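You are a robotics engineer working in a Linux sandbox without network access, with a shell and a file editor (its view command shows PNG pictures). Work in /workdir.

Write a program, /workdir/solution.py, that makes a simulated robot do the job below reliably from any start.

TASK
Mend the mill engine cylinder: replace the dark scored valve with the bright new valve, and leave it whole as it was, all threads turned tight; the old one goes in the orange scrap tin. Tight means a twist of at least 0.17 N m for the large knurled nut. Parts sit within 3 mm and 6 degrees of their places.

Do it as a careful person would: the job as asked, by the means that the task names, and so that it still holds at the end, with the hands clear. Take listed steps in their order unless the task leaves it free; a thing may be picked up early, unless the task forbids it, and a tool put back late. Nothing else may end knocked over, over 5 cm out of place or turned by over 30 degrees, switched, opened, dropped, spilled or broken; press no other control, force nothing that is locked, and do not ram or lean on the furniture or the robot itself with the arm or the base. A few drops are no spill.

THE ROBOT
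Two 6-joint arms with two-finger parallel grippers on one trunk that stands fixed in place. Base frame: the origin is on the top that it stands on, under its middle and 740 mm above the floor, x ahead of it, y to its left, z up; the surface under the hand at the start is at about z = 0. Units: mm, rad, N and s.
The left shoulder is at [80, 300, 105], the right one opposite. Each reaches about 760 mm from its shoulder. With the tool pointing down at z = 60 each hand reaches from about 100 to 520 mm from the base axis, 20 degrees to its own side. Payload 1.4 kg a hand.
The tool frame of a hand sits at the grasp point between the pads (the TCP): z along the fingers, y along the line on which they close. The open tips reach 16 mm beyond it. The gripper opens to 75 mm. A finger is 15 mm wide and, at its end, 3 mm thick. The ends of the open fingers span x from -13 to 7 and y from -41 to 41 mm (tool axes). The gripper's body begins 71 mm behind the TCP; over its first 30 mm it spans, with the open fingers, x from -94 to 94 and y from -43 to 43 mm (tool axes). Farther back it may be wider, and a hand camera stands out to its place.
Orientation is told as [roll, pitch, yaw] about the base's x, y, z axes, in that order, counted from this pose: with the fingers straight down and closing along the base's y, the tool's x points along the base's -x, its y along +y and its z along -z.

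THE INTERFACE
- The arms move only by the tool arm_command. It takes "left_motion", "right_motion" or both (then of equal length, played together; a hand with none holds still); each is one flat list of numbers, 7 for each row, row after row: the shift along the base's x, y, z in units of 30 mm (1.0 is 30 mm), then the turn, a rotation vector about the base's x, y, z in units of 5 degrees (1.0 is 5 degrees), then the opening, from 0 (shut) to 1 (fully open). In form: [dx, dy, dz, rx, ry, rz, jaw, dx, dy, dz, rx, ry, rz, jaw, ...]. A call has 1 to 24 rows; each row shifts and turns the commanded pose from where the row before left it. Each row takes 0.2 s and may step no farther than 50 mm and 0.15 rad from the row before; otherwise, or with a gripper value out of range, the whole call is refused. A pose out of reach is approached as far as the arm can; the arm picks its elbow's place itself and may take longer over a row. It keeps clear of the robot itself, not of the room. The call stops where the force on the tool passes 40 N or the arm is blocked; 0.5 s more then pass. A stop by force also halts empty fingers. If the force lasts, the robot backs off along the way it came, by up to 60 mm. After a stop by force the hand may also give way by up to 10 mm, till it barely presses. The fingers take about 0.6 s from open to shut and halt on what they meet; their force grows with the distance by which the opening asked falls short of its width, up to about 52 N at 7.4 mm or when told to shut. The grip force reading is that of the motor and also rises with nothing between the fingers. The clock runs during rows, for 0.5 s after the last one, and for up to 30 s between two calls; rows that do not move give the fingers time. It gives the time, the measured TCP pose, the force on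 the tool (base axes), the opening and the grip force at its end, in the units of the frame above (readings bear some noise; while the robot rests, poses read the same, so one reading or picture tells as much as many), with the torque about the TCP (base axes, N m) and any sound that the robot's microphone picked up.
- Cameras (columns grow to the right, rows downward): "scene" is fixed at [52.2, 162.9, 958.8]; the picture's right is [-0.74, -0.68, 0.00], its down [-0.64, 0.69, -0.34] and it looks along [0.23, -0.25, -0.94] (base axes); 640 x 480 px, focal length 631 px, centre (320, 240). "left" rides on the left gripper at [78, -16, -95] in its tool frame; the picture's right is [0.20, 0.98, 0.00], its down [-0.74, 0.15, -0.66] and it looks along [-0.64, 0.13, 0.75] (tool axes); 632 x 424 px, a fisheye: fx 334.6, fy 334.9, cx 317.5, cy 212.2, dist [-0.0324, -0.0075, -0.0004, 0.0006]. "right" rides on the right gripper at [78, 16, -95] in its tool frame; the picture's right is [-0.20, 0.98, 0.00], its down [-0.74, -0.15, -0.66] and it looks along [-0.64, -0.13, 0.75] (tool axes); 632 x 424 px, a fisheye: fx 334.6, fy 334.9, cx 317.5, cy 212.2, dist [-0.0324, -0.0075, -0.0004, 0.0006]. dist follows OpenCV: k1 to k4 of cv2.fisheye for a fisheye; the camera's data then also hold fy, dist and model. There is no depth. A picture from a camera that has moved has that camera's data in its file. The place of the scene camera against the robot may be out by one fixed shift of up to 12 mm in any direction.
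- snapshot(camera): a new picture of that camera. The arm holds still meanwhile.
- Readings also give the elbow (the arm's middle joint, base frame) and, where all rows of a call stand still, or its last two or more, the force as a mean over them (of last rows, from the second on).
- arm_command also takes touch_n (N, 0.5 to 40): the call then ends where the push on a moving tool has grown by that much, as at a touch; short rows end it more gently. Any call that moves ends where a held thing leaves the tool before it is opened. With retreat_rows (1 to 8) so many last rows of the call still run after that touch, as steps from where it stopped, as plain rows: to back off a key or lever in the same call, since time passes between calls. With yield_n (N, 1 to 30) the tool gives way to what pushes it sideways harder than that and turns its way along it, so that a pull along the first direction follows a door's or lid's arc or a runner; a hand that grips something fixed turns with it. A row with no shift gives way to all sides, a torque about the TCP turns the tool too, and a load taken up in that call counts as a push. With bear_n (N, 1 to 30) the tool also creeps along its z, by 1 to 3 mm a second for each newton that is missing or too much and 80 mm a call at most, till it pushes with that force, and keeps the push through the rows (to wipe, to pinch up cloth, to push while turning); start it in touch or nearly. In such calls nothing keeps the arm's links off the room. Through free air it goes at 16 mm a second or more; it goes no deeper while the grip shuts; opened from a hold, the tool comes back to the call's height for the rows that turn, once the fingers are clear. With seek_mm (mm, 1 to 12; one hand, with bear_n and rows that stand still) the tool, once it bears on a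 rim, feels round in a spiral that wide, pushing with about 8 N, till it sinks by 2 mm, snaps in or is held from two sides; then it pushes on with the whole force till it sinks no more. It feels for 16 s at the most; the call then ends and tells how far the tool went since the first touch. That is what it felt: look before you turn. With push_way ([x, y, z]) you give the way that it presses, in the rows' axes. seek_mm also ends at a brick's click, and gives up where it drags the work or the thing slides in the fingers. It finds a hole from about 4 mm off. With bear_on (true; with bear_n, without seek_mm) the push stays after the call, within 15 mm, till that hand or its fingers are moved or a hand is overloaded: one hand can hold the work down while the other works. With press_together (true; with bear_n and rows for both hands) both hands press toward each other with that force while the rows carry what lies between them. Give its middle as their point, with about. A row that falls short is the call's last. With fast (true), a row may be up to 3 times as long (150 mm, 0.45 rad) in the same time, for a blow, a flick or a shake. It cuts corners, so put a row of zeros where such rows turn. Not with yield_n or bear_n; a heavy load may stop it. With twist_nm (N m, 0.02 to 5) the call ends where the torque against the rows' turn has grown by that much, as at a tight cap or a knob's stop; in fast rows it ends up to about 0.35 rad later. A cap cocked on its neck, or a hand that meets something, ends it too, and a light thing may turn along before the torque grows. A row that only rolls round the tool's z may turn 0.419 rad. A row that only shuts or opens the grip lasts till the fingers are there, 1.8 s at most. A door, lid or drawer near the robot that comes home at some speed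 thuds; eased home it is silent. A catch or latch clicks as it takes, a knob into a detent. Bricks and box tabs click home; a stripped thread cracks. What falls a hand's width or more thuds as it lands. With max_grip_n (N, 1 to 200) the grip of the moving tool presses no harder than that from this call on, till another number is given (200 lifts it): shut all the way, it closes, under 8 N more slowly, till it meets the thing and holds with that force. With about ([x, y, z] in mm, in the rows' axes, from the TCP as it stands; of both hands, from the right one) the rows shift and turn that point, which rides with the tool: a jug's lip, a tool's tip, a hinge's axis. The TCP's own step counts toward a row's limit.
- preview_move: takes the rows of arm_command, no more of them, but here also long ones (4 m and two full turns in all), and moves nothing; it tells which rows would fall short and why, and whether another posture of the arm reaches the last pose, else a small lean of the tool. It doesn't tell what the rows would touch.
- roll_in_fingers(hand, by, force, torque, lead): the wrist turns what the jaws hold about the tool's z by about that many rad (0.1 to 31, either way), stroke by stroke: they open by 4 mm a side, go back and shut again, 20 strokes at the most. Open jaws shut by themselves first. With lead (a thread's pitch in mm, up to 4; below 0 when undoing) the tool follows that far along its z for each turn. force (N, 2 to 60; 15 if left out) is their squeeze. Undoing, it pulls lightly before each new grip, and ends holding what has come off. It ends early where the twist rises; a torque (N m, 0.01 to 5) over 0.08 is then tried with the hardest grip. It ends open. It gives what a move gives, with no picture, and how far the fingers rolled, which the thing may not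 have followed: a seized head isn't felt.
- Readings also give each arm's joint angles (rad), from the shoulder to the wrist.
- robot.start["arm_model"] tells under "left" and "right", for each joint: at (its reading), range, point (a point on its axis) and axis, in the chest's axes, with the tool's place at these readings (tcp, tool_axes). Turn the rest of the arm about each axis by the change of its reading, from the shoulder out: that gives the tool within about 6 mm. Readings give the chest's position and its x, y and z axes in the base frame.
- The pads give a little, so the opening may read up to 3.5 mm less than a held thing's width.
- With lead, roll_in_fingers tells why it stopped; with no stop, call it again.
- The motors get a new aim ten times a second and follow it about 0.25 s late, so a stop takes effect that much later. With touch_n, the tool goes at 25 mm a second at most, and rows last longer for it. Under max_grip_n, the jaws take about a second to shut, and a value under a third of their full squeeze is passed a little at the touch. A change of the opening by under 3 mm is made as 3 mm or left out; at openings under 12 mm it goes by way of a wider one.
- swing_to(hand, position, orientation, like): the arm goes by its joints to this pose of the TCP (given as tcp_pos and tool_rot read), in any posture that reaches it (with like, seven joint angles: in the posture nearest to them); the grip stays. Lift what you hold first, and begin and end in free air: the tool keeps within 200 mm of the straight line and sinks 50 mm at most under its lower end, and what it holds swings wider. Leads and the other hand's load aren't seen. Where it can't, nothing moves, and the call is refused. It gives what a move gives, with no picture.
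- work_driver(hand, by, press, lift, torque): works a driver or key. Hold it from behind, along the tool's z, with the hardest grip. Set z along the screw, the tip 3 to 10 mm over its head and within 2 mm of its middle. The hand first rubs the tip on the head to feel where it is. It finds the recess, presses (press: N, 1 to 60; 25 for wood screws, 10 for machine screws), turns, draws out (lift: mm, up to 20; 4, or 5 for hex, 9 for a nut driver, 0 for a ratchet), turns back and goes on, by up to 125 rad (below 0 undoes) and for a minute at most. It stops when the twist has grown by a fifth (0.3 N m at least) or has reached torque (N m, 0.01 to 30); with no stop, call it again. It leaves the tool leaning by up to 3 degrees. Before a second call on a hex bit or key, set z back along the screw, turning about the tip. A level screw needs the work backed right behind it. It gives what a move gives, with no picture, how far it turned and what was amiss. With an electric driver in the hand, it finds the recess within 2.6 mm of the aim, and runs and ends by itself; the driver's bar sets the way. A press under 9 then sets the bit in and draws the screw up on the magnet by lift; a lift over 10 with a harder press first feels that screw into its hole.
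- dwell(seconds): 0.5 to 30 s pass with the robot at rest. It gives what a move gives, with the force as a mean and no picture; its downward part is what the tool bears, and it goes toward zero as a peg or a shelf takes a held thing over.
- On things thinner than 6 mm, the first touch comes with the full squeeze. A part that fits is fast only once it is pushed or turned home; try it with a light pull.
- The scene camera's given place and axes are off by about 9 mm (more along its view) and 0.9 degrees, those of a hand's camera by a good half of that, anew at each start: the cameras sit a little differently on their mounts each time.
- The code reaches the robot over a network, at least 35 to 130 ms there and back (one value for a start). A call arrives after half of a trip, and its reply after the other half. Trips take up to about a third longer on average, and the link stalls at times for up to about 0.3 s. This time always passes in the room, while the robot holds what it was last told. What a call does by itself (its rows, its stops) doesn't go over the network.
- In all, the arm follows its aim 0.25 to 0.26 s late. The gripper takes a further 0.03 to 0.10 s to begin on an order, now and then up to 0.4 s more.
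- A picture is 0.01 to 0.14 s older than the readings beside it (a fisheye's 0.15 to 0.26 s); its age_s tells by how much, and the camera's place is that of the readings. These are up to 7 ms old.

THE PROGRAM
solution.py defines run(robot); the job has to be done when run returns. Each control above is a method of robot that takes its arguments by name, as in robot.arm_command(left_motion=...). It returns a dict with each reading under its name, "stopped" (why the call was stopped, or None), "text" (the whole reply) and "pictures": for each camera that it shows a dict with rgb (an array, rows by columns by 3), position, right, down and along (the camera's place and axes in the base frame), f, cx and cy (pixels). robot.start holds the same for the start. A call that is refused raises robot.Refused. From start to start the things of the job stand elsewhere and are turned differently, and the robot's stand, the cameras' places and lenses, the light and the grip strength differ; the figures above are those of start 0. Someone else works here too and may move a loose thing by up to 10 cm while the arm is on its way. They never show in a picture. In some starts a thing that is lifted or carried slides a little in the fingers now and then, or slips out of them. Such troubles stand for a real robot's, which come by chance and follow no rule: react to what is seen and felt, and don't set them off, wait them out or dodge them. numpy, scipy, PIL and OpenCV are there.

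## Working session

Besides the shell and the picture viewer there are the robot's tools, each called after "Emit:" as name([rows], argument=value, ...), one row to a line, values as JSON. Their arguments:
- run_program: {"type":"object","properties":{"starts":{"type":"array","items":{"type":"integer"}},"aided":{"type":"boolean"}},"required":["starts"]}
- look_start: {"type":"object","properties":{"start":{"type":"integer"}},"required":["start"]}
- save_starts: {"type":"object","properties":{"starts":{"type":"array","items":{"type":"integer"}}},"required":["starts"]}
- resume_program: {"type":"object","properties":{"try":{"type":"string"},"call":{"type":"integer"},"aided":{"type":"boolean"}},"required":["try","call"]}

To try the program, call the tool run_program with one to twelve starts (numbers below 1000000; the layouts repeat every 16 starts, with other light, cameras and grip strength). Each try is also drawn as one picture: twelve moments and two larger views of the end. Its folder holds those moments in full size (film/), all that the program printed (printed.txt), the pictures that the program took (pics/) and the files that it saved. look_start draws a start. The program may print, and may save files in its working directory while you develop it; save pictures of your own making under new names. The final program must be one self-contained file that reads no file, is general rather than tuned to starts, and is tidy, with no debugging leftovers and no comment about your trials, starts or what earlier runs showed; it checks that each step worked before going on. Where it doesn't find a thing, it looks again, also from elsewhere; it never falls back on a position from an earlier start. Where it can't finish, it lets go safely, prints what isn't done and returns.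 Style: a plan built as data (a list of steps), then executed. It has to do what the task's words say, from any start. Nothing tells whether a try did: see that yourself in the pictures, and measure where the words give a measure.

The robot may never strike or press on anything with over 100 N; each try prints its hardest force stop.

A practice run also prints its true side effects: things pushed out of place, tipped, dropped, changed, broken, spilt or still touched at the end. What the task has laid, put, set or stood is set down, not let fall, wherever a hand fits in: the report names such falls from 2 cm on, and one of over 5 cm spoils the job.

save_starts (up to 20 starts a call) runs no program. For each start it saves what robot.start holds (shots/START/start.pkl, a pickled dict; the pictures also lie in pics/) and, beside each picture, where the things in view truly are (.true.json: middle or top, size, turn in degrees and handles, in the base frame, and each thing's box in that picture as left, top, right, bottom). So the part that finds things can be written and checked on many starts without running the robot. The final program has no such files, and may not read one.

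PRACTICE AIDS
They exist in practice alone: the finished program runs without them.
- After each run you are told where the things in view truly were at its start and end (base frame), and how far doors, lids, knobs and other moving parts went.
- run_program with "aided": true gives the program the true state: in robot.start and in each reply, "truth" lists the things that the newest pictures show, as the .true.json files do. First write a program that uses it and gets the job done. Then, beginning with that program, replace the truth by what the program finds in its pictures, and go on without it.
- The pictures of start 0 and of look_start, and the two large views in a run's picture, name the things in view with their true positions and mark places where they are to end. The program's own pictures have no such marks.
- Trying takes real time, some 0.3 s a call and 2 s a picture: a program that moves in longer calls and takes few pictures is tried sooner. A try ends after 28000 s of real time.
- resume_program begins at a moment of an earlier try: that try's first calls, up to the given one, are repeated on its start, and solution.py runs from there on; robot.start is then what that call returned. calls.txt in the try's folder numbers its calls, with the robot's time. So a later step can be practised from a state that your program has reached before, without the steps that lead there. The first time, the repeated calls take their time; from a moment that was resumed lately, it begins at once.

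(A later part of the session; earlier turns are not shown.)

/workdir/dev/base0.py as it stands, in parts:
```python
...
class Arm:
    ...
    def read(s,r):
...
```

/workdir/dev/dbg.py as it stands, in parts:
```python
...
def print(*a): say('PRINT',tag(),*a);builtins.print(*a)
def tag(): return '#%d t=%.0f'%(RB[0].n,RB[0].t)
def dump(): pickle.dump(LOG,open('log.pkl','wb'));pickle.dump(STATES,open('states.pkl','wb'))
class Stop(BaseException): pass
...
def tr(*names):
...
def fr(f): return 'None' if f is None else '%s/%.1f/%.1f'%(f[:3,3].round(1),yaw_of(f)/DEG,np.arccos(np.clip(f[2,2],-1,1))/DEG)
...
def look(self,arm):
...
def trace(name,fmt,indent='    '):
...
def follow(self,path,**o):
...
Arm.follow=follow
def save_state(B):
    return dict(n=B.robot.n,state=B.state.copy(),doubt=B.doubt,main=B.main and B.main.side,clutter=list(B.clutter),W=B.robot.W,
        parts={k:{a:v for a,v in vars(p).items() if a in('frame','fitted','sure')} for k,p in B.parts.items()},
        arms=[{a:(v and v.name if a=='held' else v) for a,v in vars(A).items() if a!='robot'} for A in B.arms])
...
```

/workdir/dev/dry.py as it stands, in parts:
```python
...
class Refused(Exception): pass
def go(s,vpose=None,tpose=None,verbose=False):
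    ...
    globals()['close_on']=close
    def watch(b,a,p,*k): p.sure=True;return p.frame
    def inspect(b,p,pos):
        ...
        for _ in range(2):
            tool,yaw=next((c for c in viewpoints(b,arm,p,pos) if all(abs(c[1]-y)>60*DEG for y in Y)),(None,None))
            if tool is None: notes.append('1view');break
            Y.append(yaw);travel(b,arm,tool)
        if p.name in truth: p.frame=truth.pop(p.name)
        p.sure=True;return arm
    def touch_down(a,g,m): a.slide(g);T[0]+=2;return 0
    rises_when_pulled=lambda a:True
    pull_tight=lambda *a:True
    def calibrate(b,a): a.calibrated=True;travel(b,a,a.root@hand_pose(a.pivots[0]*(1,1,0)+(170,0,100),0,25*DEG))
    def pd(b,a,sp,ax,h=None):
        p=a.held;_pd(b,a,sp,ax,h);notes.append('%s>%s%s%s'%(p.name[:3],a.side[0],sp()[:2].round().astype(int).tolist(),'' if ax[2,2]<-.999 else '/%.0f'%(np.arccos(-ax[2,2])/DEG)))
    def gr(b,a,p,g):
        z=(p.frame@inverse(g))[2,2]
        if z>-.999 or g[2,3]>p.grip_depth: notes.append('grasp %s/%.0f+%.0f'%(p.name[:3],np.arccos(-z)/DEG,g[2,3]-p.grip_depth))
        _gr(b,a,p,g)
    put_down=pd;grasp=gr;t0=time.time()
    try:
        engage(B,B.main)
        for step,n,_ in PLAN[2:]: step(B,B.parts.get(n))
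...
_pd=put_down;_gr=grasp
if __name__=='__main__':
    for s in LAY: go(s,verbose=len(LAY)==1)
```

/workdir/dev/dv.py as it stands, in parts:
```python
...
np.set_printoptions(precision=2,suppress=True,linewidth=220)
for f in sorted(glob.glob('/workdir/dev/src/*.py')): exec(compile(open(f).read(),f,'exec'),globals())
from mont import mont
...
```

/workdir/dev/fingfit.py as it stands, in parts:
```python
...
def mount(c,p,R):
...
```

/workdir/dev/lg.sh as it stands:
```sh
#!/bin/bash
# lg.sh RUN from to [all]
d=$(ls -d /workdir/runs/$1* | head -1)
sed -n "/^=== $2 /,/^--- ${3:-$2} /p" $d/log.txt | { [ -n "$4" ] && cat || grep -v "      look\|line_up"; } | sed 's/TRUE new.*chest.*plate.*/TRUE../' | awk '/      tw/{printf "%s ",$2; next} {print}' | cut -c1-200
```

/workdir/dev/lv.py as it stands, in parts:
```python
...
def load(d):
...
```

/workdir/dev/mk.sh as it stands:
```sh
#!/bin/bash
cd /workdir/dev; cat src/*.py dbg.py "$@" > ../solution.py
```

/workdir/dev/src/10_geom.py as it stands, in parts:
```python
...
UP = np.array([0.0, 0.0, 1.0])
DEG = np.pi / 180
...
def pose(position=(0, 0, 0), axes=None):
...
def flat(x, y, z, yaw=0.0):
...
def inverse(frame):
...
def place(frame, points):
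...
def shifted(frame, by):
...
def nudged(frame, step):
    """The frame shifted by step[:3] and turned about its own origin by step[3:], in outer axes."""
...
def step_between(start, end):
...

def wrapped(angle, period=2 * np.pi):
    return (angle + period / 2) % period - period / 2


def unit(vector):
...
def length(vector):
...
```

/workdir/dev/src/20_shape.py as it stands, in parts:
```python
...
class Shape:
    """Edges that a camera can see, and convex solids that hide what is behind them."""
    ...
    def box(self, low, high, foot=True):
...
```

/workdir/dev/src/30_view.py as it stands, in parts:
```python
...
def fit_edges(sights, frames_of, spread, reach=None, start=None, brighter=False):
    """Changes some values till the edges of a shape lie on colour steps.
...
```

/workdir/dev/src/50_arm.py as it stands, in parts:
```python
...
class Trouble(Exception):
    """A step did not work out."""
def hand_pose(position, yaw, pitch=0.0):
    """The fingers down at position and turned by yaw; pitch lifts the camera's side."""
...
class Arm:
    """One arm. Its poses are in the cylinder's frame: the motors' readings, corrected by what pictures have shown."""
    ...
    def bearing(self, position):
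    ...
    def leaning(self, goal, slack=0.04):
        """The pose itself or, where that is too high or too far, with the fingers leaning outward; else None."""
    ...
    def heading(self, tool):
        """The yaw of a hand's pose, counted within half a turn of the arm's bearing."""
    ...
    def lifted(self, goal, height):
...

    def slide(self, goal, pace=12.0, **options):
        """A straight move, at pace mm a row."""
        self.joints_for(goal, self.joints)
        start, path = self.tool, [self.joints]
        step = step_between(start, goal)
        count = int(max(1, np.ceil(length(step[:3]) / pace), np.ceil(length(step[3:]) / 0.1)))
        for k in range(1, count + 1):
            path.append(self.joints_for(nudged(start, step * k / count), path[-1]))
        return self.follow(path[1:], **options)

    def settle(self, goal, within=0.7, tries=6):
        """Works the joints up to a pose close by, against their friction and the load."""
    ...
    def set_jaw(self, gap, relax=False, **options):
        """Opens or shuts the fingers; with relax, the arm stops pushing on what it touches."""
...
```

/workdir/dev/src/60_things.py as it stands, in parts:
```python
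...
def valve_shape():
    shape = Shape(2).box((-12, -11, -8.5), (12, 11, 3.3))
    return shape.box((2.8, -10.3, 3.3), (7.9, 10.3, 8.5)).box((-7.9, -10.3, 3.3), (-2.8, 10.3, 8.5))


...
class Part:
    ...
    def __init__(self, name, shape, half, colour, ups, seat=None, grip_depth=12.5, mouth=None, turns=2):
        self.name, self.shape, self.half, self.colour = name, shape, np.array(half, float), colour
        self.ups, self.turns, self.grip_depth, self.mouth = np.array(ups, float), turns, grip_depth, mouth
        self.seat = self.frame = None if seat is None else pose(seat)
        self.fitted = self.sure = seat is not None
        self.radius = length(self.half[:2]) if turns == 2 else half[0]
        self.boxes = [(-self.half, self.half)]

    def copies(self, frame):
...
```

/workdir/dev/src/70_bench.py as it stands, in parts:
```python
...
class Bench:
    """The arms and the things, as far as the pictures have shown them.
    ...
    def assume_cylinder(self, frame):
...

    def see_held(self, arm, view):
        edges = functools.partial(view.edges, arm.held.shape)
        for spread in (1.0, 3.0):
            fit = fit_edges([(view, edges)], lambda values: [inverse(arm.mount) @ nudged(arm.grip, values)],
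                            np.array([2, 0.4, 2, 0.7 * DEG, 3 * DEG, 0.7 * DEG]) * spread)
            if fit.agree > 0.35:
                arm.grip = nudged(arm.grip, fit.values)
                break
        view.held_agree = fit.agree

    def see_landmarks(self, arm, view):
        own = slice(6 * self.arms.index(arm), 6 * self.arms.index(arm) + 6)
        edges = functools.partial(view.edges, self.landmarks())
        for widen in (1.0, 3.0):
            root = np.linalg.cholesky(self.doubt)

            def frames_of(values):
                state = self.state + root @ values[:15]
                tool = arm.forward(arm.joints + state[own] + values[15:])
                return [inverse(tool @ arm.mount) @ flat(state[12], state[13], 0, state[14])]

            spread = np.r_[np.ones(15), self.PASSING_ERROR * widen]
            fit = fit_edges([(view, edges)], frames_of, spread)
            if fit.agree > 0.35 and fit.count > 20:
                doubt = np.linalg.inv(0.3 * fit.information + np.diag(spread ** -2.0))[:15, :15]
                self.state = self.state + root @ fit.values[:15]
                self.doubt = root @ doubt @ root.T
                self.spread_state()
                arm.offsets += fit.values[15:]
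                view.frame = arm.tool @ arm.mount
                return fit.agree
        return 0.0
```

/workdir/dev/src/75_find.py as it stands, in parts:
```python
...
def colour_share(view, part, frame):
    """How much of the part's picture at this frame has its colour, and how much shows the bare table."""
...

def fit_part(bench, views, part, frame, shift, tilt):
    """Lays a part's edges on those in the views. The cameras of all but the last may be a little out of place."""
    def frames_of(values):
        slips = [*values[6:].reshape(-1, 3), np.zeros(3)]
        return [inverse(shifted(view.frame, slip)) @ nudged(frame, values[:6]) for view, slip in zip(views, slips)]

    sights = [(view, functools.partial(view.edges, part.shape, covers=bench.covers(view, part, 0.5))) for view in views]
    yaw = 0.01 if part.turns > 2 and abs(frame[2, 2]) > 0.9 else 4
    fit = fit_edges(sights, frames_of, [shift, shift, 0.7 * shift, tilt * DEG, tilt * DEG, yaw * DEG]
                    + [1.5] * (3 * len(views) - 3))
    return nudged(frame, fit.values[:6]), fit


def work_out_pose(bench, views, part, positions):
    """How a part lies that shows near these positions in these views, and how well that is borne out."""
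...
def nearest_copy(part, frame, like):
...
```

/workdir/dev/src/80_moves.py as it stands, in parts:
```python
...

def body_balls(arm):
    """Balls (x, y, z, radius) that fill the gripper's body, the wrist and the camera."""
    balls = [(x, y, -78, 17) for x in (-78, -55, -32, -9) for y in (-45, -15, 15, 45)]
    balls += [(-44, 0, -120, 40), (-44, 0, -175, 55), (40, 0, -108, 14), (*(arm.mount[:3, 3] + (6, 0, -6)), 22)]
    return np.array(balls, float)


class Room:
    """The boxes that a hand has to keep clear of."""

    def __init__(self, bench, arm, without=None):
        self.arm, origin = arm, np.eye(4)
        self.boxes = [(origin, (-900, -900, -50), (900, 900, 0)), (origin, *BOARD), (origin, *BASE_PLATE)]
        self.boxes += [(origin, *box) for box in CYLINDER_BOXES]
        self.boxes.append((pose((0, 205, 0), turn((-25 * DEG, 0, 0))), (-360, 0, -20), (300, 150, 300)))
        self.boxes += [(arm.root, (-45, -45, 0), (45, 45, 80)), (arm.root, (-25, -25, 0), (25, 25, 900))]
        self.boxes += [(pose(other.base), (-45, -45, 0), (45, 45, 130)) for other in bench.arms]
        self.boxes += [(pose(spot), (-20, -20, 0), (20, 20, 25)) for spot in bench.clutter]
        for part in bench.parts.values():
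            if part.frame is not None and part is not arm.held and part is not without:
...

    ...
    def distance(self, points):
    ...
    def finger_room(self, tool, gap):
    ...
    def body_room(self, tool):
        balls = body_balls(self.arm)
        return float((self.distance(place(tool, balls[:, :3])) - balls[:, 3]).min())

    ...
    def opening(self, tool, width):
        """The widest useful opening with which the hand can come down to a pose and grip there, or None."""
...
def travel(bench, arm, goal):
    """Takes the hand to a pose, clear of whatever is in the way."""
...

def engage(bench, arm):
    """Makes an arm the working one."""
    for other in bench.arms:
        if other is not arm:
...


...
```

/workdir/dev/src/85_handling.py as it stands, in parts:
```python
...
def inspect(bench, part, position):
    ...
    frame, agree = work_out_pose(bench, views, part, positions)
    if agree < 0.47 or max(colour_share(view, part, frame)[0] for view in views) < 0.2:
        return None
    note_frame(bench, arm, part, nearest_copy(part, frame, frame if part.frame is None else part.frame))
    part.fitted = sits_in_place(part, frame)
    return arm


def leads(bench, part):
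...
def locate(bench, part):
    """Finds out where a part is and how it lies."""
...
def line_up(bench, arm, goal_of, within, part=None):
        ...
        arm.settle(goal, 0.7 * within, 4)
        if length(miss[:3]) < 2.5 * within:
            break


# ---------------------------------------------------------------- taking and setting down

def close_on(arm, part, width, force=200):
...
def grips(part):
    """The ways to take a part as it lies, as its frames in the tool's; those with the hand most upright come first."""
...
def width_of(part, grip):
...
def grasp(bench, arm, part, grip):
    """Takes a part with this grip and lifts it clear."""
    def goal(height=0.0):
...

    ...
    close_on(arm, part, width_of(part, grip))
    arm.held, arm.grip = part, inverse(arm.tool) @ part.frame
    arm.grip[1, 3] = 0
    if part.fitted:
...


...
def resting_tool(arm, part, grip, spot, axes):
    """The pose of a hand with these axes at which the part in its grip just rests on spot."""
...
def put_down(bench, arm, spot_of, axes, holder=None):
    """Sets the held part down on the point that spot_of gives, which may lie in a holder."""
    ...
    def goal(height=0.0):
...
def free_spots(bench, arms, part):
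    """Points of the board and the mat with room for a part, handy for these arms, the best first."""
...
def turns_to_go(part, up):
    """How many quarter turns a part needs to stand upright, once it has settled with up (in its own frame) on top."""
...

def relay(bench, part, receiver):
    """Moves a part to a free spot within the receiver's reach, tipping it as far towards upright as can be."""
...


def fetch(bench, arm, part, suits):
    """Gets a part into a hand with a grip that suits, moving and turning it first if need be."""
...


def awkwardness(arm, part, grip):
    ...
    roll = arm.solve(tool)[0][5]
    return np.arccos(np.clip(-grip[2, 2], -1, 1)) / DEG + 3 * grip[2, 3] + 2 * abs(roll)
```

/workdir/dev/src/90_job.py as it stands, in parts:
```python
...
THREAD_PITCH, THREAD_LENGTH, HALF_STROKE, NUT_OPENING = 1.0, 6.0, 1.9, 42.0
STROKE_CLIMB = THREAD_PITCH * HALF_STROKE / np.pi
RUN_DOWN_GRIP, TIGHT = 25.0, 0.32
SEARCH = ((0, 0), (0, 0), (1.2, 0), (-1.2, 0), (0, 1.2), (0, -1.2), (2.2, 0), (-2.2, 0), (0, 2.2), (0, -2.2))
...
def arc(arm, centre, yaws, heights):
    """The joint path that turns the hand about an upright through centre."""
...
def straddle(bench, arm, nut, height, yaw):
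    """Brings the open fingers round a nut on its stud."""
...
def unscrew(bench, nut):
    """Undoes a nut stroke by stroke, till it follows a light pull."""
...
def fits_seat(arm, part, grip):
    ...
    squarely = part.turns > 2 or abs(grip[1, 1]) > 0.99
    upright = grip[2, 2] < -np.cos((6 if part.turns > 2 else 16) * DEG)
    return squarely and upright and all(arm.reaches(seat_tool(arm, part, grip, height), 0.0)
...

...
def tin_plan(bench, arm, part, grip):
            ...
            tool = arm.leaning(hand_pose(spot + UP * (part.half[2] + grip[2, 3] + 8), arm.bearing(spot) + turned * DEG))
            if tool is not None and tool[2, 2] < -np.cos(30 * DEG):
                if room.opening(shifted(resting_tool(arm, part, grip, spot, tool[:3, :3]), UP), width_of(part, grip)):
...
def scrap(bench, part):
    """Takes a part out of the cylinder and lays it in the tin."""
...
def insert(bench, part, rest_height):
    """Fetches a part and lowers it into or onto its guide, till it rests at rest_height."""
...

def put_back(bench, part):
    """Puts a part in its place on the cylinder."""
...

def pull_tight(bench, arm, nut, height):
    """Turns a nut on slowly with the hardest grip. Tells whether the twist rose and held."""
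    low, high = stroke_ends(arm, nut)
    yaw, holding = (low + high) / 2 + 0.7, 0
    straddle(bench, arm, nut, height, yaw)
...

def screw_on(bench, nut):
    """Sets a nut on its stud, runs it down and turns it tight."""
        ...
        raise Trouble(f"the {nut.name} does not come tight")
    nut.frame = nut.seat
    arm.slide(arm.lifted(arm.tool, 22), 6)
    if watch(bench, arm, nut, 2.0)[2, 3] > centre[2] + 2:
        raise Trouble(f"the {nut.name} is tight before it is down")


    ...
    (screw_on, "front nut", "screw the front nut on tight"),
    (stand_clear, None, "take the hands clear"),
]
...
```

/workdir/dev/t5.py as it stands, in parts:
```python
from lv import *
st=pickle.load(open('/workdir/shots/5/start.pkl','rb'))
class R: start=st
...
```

View /tmp/a.png

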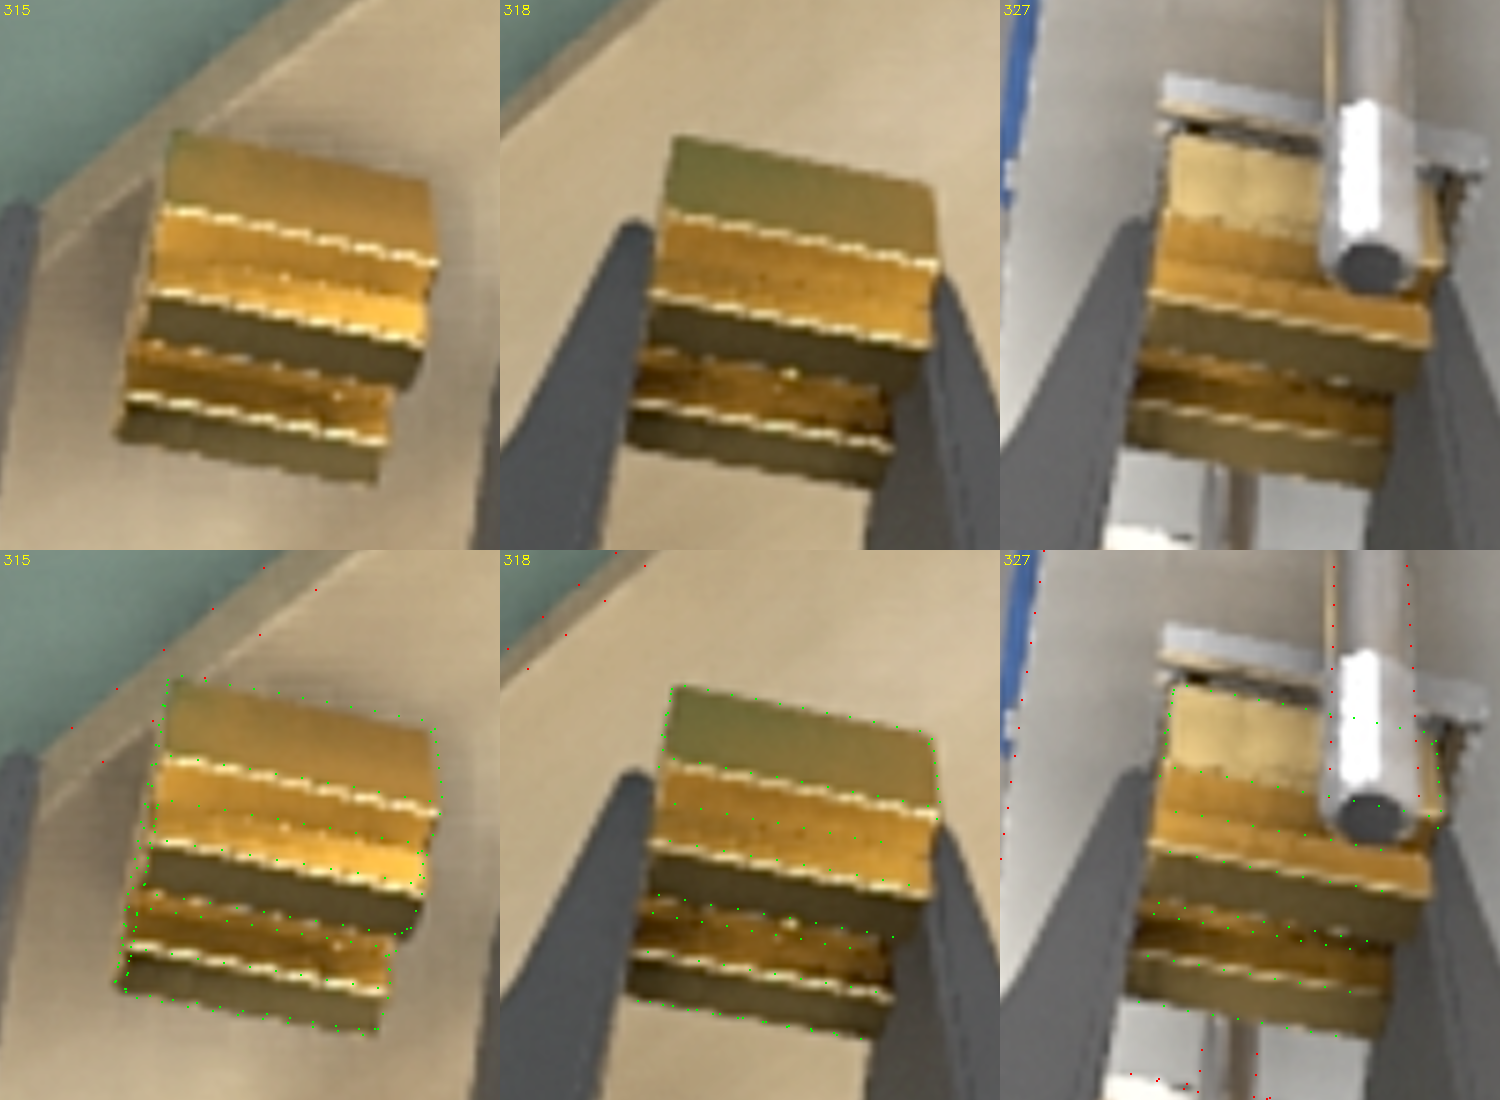

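```bash
cd /workdir/dev && cat > ed.py <<'EOF'
def sub(p,old,new,cnt=1):
    p='/workdir/dev/src/'+p+'.py' if '.' not in p else p
    s=open(p).read();assert s.count(old)>=1,('missing',p,old[:60]);assert cnt==0 or s.count(old)==cnt,('many',p,old[:60])
    open(p,'w').write(s.replace(old,new))
def between(p,a,b,new):
    p='/workdir/dev/src/'+p+'.py' if '.' not in p else p
    s=open(p).read();i=s.index(a);j=len(s) if b is None else s.index(b,i+1)
    open(p,'w').write(s[:i]+new+s[j:])
EOF
python - <<'EOF'
from ed import *
sub('60_things','Shape(2).box((-12, -11, -8.5), (12, 11, 3.3))','Shape(2).box((-11.8, -10.8, -8.3), (11.8, 10.8, 3.3))')
sub('60_things','        self.boxes = [(-self.half, self.half)]\n','        self.boxes, self.missed = [(-self.half, self.half)], []\n')
between('70_bench','    def see_held','    def see_landmarks','''    def see_held(self, arm, view):
        """Finds how the held part sits. That it has slid far or turned is believed only if that fits clearly better."""
        sights = [(view, functools.partial(view.edges, arm.held.shape))]
        fits = [fit_edges(sights, lambda values: [inverse(arm.mount) @ nudged(arm.grip, values)],
                          [shift, 0.3 * shift, shift, tilt * DEG / 4, tilt * DEG, tilt * DEG / 4])
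                for shift, tilt in ((1, 0.2), (2.5, 3), (6, 10))]
        fit = fits[np.argmax([fit.agree - 0.06 * k for k, fit in enumerate(fits)])]
        if fit.agree > 0.35:
            arm.grip = nudged(arm.grip, fit.values)
        view.held_agree = fit.agree

''')
between('80_moves','def body_balls','class Room','''def body_balls(arm, tool):
    """The middles and radii of balls that fill the gripper's body, the camera and the wrist."""
    balls = [(x, y, -78, 17) for x in (-78, -55, -32, -9) for y in (-45, -15, 15, 45)]
    balls += [(40, 0, -108, 14), (*(arm.mount[:3, 3] + (6, 0, -6)), 22), (-44, 0, -120, 40), (-44, 0, -160, 45)]
    middles, radii = place(tool, np.array(balls)[:, :3]), np.array(balls)[:, 3]
    sideways = unit(np.cross(UP, middles[-1] - arm.base))
    outward = unit(np.cross(tool[:3, 2], sideways))
    motors = middles[-1] + [55 * outward, 75 * np.cross(outward, sideways)]
    return np.vstack([middles, motors]), np.r_[radii, 50, 55]


''')
sub('80_moves','''        balls = body_balls(self.arm)
        return float((self.distance(place(tool, balls[:, :3])) - balls[:, 3]).min())''','''        middles, radii = body_balls(self.arm, tool)
        return float((self.distance(middles) - radii).min())''')
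sub('80_moves','''        self.boxes += [(arm.root, (-45, -45, 0), (45, 45, 80)), (arm.root, (-25, -25, 0), (25, 25, 900))]
        self.boxes += [(pose(other.base), (-45, -45, 0), (45, 45, 130)) for other in bench.arms]
''','''        self.boxes += [(arm.root, (-50, -50, 0), (50, 50, 90)), (arm.root, (-150, -30, 0), (20, 30, 900))]
        self.boxes += [(pose(arm.base), (-45, -45, 0), (45, 45, 130))]
        self.boxes += [(pose(other.base), (-80, -80, 0), (80, 80, 500)) for other in bench.arms if other is not arm]
''')
sub('50_arm','''        return self.follow(path[1:], **options)

    def settle''','''        if not self.follow(path[1:]):
            raise Trouble(f"the {self.side} hand was stopped on its way")

    def settle''')
sub('50_arm','def slide(self, goal, pace=12.0, **options):','def slide(self, goal, pace=12.0):')
sub('85_handling','''        if length(miss[:3]) < 2.5 * within:
            break
''','''        if length(miss[:3]) < 2.5 * within:
            break
    if length(step_between(arm.tool, goal)[:3]) > 5:
        raise Trouble(f"the {arm.side} hand is held up")
''')
sub('85_handling','''    engage(bench, arm)
    arm.set_jaw(Room(''','''    engage(bench, arm)
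    part.missed.append(goal())
    arm.set_jaw(Room(''')
sub('85_handling','''    arm.held, arm.grip = part, inverse(arm.tool) @ part.frame
''','''    arm.held, arm.grip, part.missed = part, inverse(arm.tool) @ part.frame, []
''')
between('85_handling','def relay','def fetch','''def misses_like(part, tool):
    """How often the part was missed with the hand about so."""
    steps = [step_between(tool, other) for other in part.missed]
    return sum(length(step[:3]) < 12 and length(step[3:]) < 18 * DEG for step in steps)


def relay(bench, part, receiver):
    """Moves a part to a free spot within the receiver's reach, tipping it as far towards upright as can be."""
    plans = []
    for arm in bench.arms:
        room, spot = Room(bench, arm, part), free_spots(bench, [arm, receiver], part)[0]
        hands = [hand_pose(spot, arm.bearing(spot) + turned * DEG, pitch * DEG)[:3, :3]
                 for turned in (90, -90, 60, -60, 0) for pitch in range(-40, 41, 5)]
        for grip in grips(part):
            tool = part.frame @ inverse(grip)
            if room.opening(tool, width_of(part, grip)):
                spare = min(room.finger_room(shifted(tool, UP * 6), width_of(part, grip) + 9), room.body_room(tool), 8)
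                cost = 2 * grip[2, 3] - 3 * spare + 40 * misses_like(part, tool) + 50 * (arm is not receiver)
                for order, axes in enumerate(hands):
                    up = axes[2] @ grip[:3, :3]
                    off_flat = np.arccos(min(1.0, max(abs(up[2]), np.abs(up[:2]).max()))) / DEG
                    slant = (np.arccos(-tool[2, 2]) + np.arccos(-axes[2, 2])) / DEG
                    if off_flat < 26:
                        plans.append((cost + 100 * turns_to_go(part, up) + off_flat + 0.3 * slant + 0.1 * order,
                                      arm, room, spot, grip, axes))
    for _, arm, room, spot, grip, axes in sorted(plans, key=lambda plan: plan[0]):
        if room.opening(shifted(resting_tool(arm, part, grip, spot, axes), UP), width_of(part, grip)):
            grasp(bench, arm, part, grip)
            put_down(bench, arm, lambda: spot, axes)
            part.sure = False
            return
    raise Trouble(f"neither hand can take the {part.name}")


''')
sub('85_handling','''    return np.arccos(np.clip(-grip[2, 2], -1, 1)) / DEG + 3 * grip[2, 3] + 2 * abs(roll)''','''    return np.arccos(np.clip(-grip[2, 2], -1, 1)) / DEG + 3 * grip[2, 3] + 2 * abs(roll) + 8 * misses_like(part, tool)''')
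between('90_job','    yaw, holding = (low','def screw_on','''    yaw, twists = (low + high) / 2 + 0.7, [0.0] * 3
    straddle(bench, arm, nut, height, yaw)
    close_on(arm, nut, 2 * nut.radius)
    while len(twists) < 60 and np.median(twists[-3:]) < TIGHT:
        arm.follow(arc(arm, nut.seat[:3, 3], (yaw, yaw - 0.03), (height, height)))
        yaw, twists = yaw - 0.03, twists + [arm.torque[2]]
    arm.set_jaw(NUT_OPENING, relax=True)
    return np.median(twists[-3:]) >= TIGHT


''')
sub('90_job','RUN_DOWN_GRIP, TIGHT = 25.0, 0.32','RUN_DOWN_GRIP, TIGHT = 25.0, 0.37')
EOF
cat > d4.py <<'EOF'
import sys
sys.argv=['x']
exec(open('dry.py').read().replace("if __name__=='__main__':","if 0:"))
st=pickle.load(open(f'/workdir/shots/5/start.pkl','rb'))
class R: start=st
B=Bench(R);B.assume_cylinder(flat(290,75,0,-np.pi/2));A=B.arms[0]
z=np.array([-12*DEG,34.5*DEG,0]);z[2]=-np.sqrt(1-z@z)
T=hand_pose((196,-97,64),-69*DEG,0);T=nudged(T,np.r_[0,0,0,unit(np.cross(T[:3,2],z))*np.arccos(T[:3,2]@z)])
m,r=body_balls(A,T);print((Room(B,A).distance(m)-r)[-6:],m[-3:],B.arms[1].base)
EOF
python d4.py; (python dry.py 0 7 9 11 > /tmp/d1.txt 2>&1 &) ; python dry.py 5 15 13 3 > /tmp/d2.txt 2>&1; sleep 15; cat /tmp/d1.txt /tmp/d2.txt
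```

```text
[ 75.27 103.35  21.42   8.04 -50.15 -21.06] [[ 241.96 -224.88  159.23]
 [ 295.15 -224.3   145.23]
 [ 261.06 -224.67  231.76]] [ 375. -230.    0.]
0 OK 601s cpu 12 rea>l[-120, 0] fro>l[-120, 60] pla>l[-210, 20] che>l[-60, 120] old>l[200, 75]/26 grasp new/20+0 new>l[-150, 110]/20
/workdir/dev/src/85_handling.py:296: RuntimeWarning: invalid value encountered in arccos
  slant = (np.arccos(-tool[2, 2]) + np.arccos(-axes[2, 2])) / DEG
7 OK 688s cpu 22 rea>l[-120, 0] fro>l[-120, 60] pla>l[-210, 0] che>l[-190, 120] old>l[200, 75]/17 grasp new/40+0 new>l[-80, 100]/30 grasp new/5+0 new>l[-80, 100]/5 grasp new/5+0 new>l[-80, 100]/5 grasp new/35+0 new>l[-80, 100]/30
9 OK 548s cpu 7 rea>l[-120, 0] fro>l[-120, 60] pla>l[-210, 0] che>l[-190, 120] old>l[153, 67]/9 grasp new/32+0
5 OK 582s cpu 11 rea>l[-120, 0] fro>l[-120, 60] pla>l[-210, 0] che>l[-190, 120] old>l[200, 75]/17 grasp new/35+2 new>l[-80, 100]/30
15 OK 545s cpu 8 rea>l[0, 100] fro>l[-60, 100] pla>l[-160, 30] che>l[-210, 120] old>l[200, 75] 1view
13 OK 548s cpu 7 rea>l[-120, 0] fro>l[-120, 60] pla>l[-210, 0] che>l[-190, 120] old>l[200, 75]/17 grasp new/15+0
3 OK 552s cpu 7 rea>l[-120, 0] fro>l[-120, 60] pla>l[-210, 0] che>l[-190, 120] old>l[200, 75]/17 grasp new/5+0
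```

```bash
cd /workdir/dev && ./lg.sh 012_start25 7 7 all | tail -22; ./lg.sh 012_start17 7 7 all | tail -32
```

```text
    watch #327 t=411 new valve [ 94.6 -80.3  12.8]/-44.3/23.3 TRUE new[94,-83,15]/-49/29
      look #330 t=413 l 0.51 at [ 96.3 -84.1  42.7] moved [-0.2  0.3 -0.9]
    watch #330 t=413 new valve [ 92.9 -81.5  12.7]/-45.5/24.4 TRUE new[94,-83,15]/-49/29
    line_up #332 t=415 miss [ 0.3  1.1 -0.  -0.  -0.1 -0. ]
      look #334 t=416 l 0.46 at [ 94.6 -85.3  25.9] moved [-0.5  1.6  0.1]
    watch #334 t=416 new valve [ 93.6 -81.5  13.7]/-45.6/27.6 TRUE new[94,-83,15]/-49/29
    line_up #338 t=420 miss [ 0.9 -0.4  1.2  0.1 -0.1 -0.2]
    close_on #339 t=421 l p[ 94.  -87.2  23.9] z[-4.3 26.2] yaw128 F[-0.  0.  0.] Tz0.01 gap21.6/55 TRUE new[93,-84,14]/-46/27
      look #341 t=423 l 0.57 at [ 90.5 -89.   63.5] moved [ 0.4 -1.2 -0.4] held 0.60 [ 1.3 -0.2  9.3] [1.6 0.1]
  grasp #341 t=423 new valve l p[ 90.5 -89.   63.5] z[-5.  25.9] yaw128 F[ 0.  0. -2.] Tz-0.02 gap21.6/55 TRUE new[90,-86,54]/-46/27
      look #344 t=431 l 0.78 at [  4.5   1.  148.2] moved [0.1 0.7 1.1] held 0.66 [ 0.6  0.1 10.4] [-2.6  0.5]
      look #346 t=434 l 0.72 at [  0.8  -1.5 103. ] moved [ 0.1 -0.7 -0. ] held 0.70 [ 0.1  0.1 11.3] [-2.3  0.4]
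      look #352 t=438 l 0.71 at [  0.1  -0.  107.2] moved [ 0.3 -0.3 -0.4] held 0.71 [ 0.6  0.  10.7] [-2.9  0.6]
    line_up #356 t=441 miss [ 0.4  0.7  0.5  0.  -0.1  0.1]
    touch_down #358 t=444 1.1 l p[  1.4   0.4 102.4] z[3.2 0.8] yaw-1 F[-0. -1.  3.] Tz0.03 gap21.4/55 [ 1.4  0.5 91.6]/180.0/0.4 TRUE new[0,1,93]/-180/2
      look #359 t=444 l 0.72 at [  1.1   0.8 103.1] moved [-0.2  0.4  0.7] held 0.70 [ 0.3  0.1 11.1] [-2.9  0.5]
    touch_down #360 t=446 1.3 l p[  1.2   0.7 102.9] z[3.3 0.9] yaw-1 F[ 0. -2.  5.] Tz0.06 gap21.4/56 [ 1.6  0.9 91.8]/180.0/0.6 TRUE new[0,1,93]/-180/2
    let_go #361 t=447 l p[  3.    6.8 104. ] z[3.4 2.7] yaw-1 F[1. 0. 0.] Tz0.00 gap38.6/0
  insert #361 t=447 new valve TRUE new[0,1,93]/179/3
      look #363 t=449 l 0.72 at [  2.    8.1 128.5] moved [-0.7  0.8 -0.3]
    watch #363 t=449 new valve [-0.1  0.5 91.4]/-179.5/2.7 TRUE new[0,0,91]/-180/0
--- 7 True #363 t=449 cyl [286.4  70. ] -91.1 off [  7   6  -3  13 -13  18   0   0   0   0   0   0] TRUE..
      look #324 t=413 l 0.59 at [198.4 -47.7  55.3] moved [ 0.3  0.1 -0.8]
    watch #324 t=413 new valve [198.1 -48.3  18.8]/56.1/1.3 TRUE new[197,-49,21]/54/0
      look #330 t=417 l 0.57 at [198.4 -48.8  49. ] moved [ 0.3  0.2 -2.4]
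    watch #330 t=417 new valve [197.8 -49.4  19.9]/55.8/1.3 TRUE new[197,-49,21]/54/0
    line_up #333 t=420 miss [ 0.1 -1.2  0.2  0.  -0.1 -0.2]
      look #335 t=422 l 0.59 at [199.3 -49.   37.1] moved [0.2 0.2 1.1]
    watch #335 t=422 new valve [197.4 -49.5  20.8]/55.8/0.5 TRUE new[197,-49,21]/54/0
      look #341 t=426 l 0.56 at [197.1 -50.2  29.9] moved [-0.4 -1.1 -1. ]
    watch #341 t=426 new valve [199.3 -46.2  21.7]/55.4/1.5 TRUE new[197,-49,21]/54/0
      look #344 t=428 l 0.59 at [200.2 -46.5  33.9] moved [ 1.1 -0.6  1.1]
    watch #344 t=428 new valve [198.7 -48.7  19.4]/54.3/0.5 TRUE new[197,-49,21]/54/0
      look #349 t=432 l 0.61 at [196.7 -47.9  31.1] moved [-1.   0.4 -1.5]
    watch #349 t=432 new valve [197.6 -49.4  20.6]/55.5/0.1 TRUE new[197,-49,21]/54/0
      look #354 t=435 l 0.56 at [196.  -49.5  33.9] moved [-0.5  0.9  0.9]
    watch #354 t=435 new valve [197.4 -49.3  20.3]/56.0/0.6 TRUE new[197,-49,21]/54/0
    line_up #358 t=439 miss [ 0.2  0.3 -0.   0.   0.   0.1]
    close_on #359 t=440 l p[197.3 -49.6  33.1] z[0.1 0. ] yaw56 F[-0. -0. -0.] Tz0.01 gap21.4/53 TRUE new[197,-49,21]/55/0
      look #361 t=442 l 0.65 at [196.1 -50.2  75.4] moved [ 0.9 -1.1 -0.2] held 0.64 [-1.8  0.2 13.6] [-0.9 -0.5]
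  grasp #361 t=442 new valve l p[196.1 -50.2  75.4] z[-0.1 -0.2] yaw56 F[-0.  1. -0.] Tz0.04 gap21.4/53 TRUE new[196,-49,62]/54/0
      look #363 t=446 l 0.76 at [ -1.8  -2.1 156.1] moved [ 0.2 -1.   1.1] held 0.69 [-2.1  0.4 14.1] [-1.9 -0.3]
      look #365 t=450 l 0.68 at [ -2.3  -1.2 106. ] moved [-0.3 -0.  -0.2] held 0.58 [-3.4  0.5 15.7] [-1.3 -0.5]
      look #371 t=454 l 0.68 at [ -2.7   0.7 111.8] moved [ 0.2 -0.1  0.2] held 0.67 [-2.3  0.4 14.7] [-2.1 -0.3]
      look #376 t=458 l 0.67 at [ -3.    0.1 110.3] moved [-0.1  0.3 -0.1] held 0.62 [-2.3  0.4 14.5] [-2.1 -0.1]
    line_up #380 t=461 miss [-0.  -0.3 -0.2  0.  -0.  -0.1]
    touch_down #382 t=464 0.8 l p[ -2.3   0.5 105.7] z[2.4 0.2] yaw1 F[ 0. -1.  5.] Tz0.06 gap21.4/53 [ 0.5  0.9 91.3]/0.2/0.5 TRUE new[-1,0,93]/-1/3
      look #383 t=464 l 0.68 at [ -2.4   0.1 105.7] moved [-0.1 -0.4 -0.1] held 0.56 [-2.   0.5 14.4] [-2.9 -0.3]
    touch_down #385 t=467 -1.0 l p[ -2.6   0.1 103.7] z[ 3.  -0.3] yaw1 F[ 1. -2.  6.] Tz0.00 gap21.4/54 [ 0.2  0.5 89.5]/0.3/0.1 TRUE new[-1,0,91]/0/3
    let_go #386 t=468 l p[ -3.8  -1.2 103.6] z[ 2.8 -0.5] yaw1 F[-1.  0. -1.] Tz0.02 gap38.4/0
  insert #386 t=468 new valve TRUE new[-1,0,91]/0/0
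      look #388 t=470 l 0.69 at [ -4.1  -1.2 129.7] moved [ 0.3  0.3 -0. ]
    watch #388 t=470 new valve [-0.6  0.5 90.5]/0.7/1.9 TRUE new[-1,0,91]/0/0
--- 7 True #388 t=470 cyl [243.2 123.7] -90.0 off [-4 10 -9  4 10 24  0  0  0  0  0  0] TRUE..
```

```bash
cd /workdir/dev && python - <<'EOF'
from ed import *
sub('10_geom','''def wrapped(''','''def slant_of(frame):
    """By how many degrees a frame's z misses straight down."""
    return np.arctan2(length(frame[:2, 2]), -frame[2, 2]) / DEG


def wrapped(''')
sub('85_handling','slant = (np.arccos(-tool[2, 2]) + np.arccos(-axes[2, 2])) / DEG','slant = slant_of(tool) + slant_of(axes)')
sub('85_handling','return np.arccos(np.clip(-grip[2, 2], -1, 1)) / DEG + 3','return slant_of(grip) + 3')
sub('90_job','upright = grip[2, 2] < -np.cos((6 if part.turns > 2 else 16) * DEG)','upright = slant_of(grip) < (6 if part.turns > 2 else 16)')
sub('90_job','tool is not None and tool[2, 2] < -np.cos(30 * DEG)','tool is not None and slant_of(tool) < 30')
sub('75_find','''def fit_part(bench, views, part, frame, shift, tilt):
    """Lays a part's edges on those in the views. The cameras of all but the last may be a little out of place."""''','''def fit_part(bench, views, part, frame, shift, tilt, slip=1.5):
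    """Lays a part's edges on those in the views. The cameras of all but the last may be out of place by slip."""''')
sub('75_find','+ [1.5] * (3 * len(views) - 3))','+ [slip] * (3 * len(views) - 3))')
sub('75_find','''        slips = [*values[6:].reshape(-1, 3), np.zeros(3)]
        return [inverse(shifted(view.frame, slip)) @ nudged(frame, values[:6]) for view, slip in zip(views, slips)]''','''        errors = [*values[6:].reshape(-1, 3), np.zeros(3)]
        return [inverse(shifted(view.frame, error)) @ nudged(frame, values[:6]) for view, error in zip(views, errors)]''')
sub('85_handling','''    if agree < 0.47 or max(colour_share(view, part, frame)[0] for view in views) < 0.2:
        return None
''','''    if agree < 0.47 or max(colour_share(view, part, frame)[0] for view in views) < 0.2:
        return None
    rival = next((other for other in bench.parts.values()
                  if other.colour is part.colour and other.turns != part.turns and not other.fitted), None)
    if rival and work_out_pose(bench, views, rival, positions)[1] > agree + 0.05:
        return None
''')
between('90_job','def put_back','def pull_tight','''def seating_error(bench, arm, part):
    """Looks from two sides at a part that was just put in. Gives its error as a share of what is allowed."""
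    views = [bench.look(arm)]
    travel(bench, arm, arm.leaning(hand_pose(UP * 150, arm.heading(arm.tool) + np.pi / 2)))
    views.append(bench.look(arm))
    seat = nearest_copy(part, part.seat, part.frame)
    part.frame, fit = fit_part(bench, views, part, seat, 1.5, 2.5, 0.3)
    if fit.agree < 0.38:
        part.sure = False
        raise Trouble(f"the {part.name} is not where it should be")
    miss = step_between(seat, part.frame)
    return max(length(miss[:2]) / 3, miss[2] / 2, length(miss[3:]) / (6 * DEG))


def put_back(bench, part):
    """Puts a part in its place on the cylinder."""
    arm = bench.main
    if not part.sure:
        locate(bench, part)
    if not part.fitted:
        insert(bench, part, part.seat[2, 3])
        arm.slide(arm.lifted(arm.tool, 25), 6)
        part.settings += 1
        if seating_error(bench, arm, part) > min(0.45 + 0.15 * part.settings, 0.9):
            raise Trouble(f"the {part.name} does not sit right")
    part.fitted, part.frame = True, part.seat


''')
sub('60_things','self.boxes, self.missed = [(-self.half, self.half)], []','self.boxes, self.missed, self.settings = [(-self.half, self.half)], [], 0')
sub('90_job','''    nut.frame = nut.seat
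    arm.slide(arm.lifted(arm.tool, 22), 6)
    if watch(bench, arm, nut, 2.0)[2, 3] > centre[2] + 2:
        raise Trouble(f"the {nut.name} is tight before it is down")
''','''    nut.frame = shifted(nut.seat, (nut.frame[:3, 3] - centre) / 2)
    arm.slide(arm.lifted(arm.tool, 22), 6)
    frame = watch(bench, arm, nut, 2.5)
    if frame[2, 3] > centre[2] + 2:
        nut.frame = shifted(nut.seat, UP * (frame[2, 3] - centre[2]))
        unscrew(bench, nut)
        raise Trouble(f"the {nut.name} was tight before it was down")
    nut.frame = nut.seat


def check_scrap(bench, part):
    """Makes sure that a part still lies in the tin."""
    if not any(arm.held for arm in bench.arms):
        locate(bench, bench.parts["tin"])
        part.sure = False
    scrap(bench, part)
''')
sub('90_job','''    (stand_clear, None,''','''    (check_scrap, "old valve", "see that the old valve is in the tin"),
    (stand_clear, None,''')
sub('dbg.py','''def save_state(B):''','''CALLS=[]
_play=Arm.play
def play(self,path,**o):
    a,j,s=self.aim.copy(),self.joints.copy(),self.sag.copy();r=None
    try:
        r=_play(self,path,**o);return r
    finally: CALLS.append(dict(n=self.robot.n,side=self.side,aim0=a,j0=j,sag=s,path=np.array(path),aim=self.aim.copy(),j=self.joints.copy(),held=self.held and self.held.name,jaw=self.jaw,r=r,o=o,F=self.force,T=self.torque,by=[f.name for f in traceback.extract_stack(limit=8)]))
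Arm.play=play
trace('seating_error',lambda r,B,A,p:('%.2f'%r,fr(p.frame),tr(p.name)))
def save_state(B):''')
sub('dbg.py',"pickle.dump(STATES,open('states.pkl','wb'))","pickle.dump(STATES,open('states.pkl','wb'));pickle.dump(CALLS,open('calls.pkl','wb'))")
sub('dry.py',"    pull_tight=lambda *a:True\n","    pull_tight=lambda *a:True\n    def se(b,a,p): travel(b,a,a.leaning(hand_pose(UP*150,a.heading(a.tool)+np.pi/2)));return 0\n    globals()['seating_error']=se\n")
sub('dry.py',"    def watch(b,a,p,*k): p.sure=True;return p.frame","    def watch(b,a,p,*k): p.sure=True;return p.seat if p.fitted else p.frame")
EOF
(python dry.py 0 7 9 11 > /tmp/d1.txt 2>&1 &) ; python dry.py 5 15 13 3 > /tmp/d2.txt 2>&1; sleep 15; cat /tmp/d1.txt /tmp/d2.txt; ./mk.sh
```

```text
0 OK 633s cpu 12 rea>l[-120, 0] fro>l[-120, 60] pla>l[-210, 20] che>l[-60, 120] old>l[200, 75]/26 grasp new/20+0 new>l[-150, 110]/20
7 OK 658s cpu 14 rea>l[-120, 0] fro>l[-120, 60] pla>l[-210, 0] che>l[-190, 120] old>l[200, 75]/17 grasp new/40+0 new>l[-80, 100]/30 grasp new/35+0 new>l[-80, 100]/30
9 OK 578s cpu 7 rea>l[-120, 0] fro>l[-120, 60] pla>l[-210, 0] che>l[-190, 120] old>l[153, 67]/9 grasp new/32+0
11 OK 618s cpu 9 rea>l[-60, 100] fro>l[-120, 20] pla>l[-150, 120] che>l[20, 120] old>l[200, 75]/17 1view grasp new/5+0 new>l[-230, 80]/5
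5 OK 628s cpu 12 rea>l[-120, 0] fro>l[-120, 60] pla>l[-210, 0] che>l[-190, 120] old>l[200, 75]/17 grasp new/35+2 new>l[-80, 100]/30
15 OK 575s cpu 8 rea>l[0, 100] fro>l[-60, 100] pla>l[-160, 30] che>l[-210, 120] old>l[200, 75] 1view
13 OK 593s cpu 7 rea>l[-120, 0] fro>l[-120, 60] pla>l[-210, 0] che>l[-190, 120] old>l[200, 75]/17 grasp new/15+0
3 OK 597s cpu 7 rea>l[-120, 0] fro>l[-120, 60] pla>l[-210, 0] che>l[-190, 120] old>l[200, 75]/17 grasp new/5+0
```

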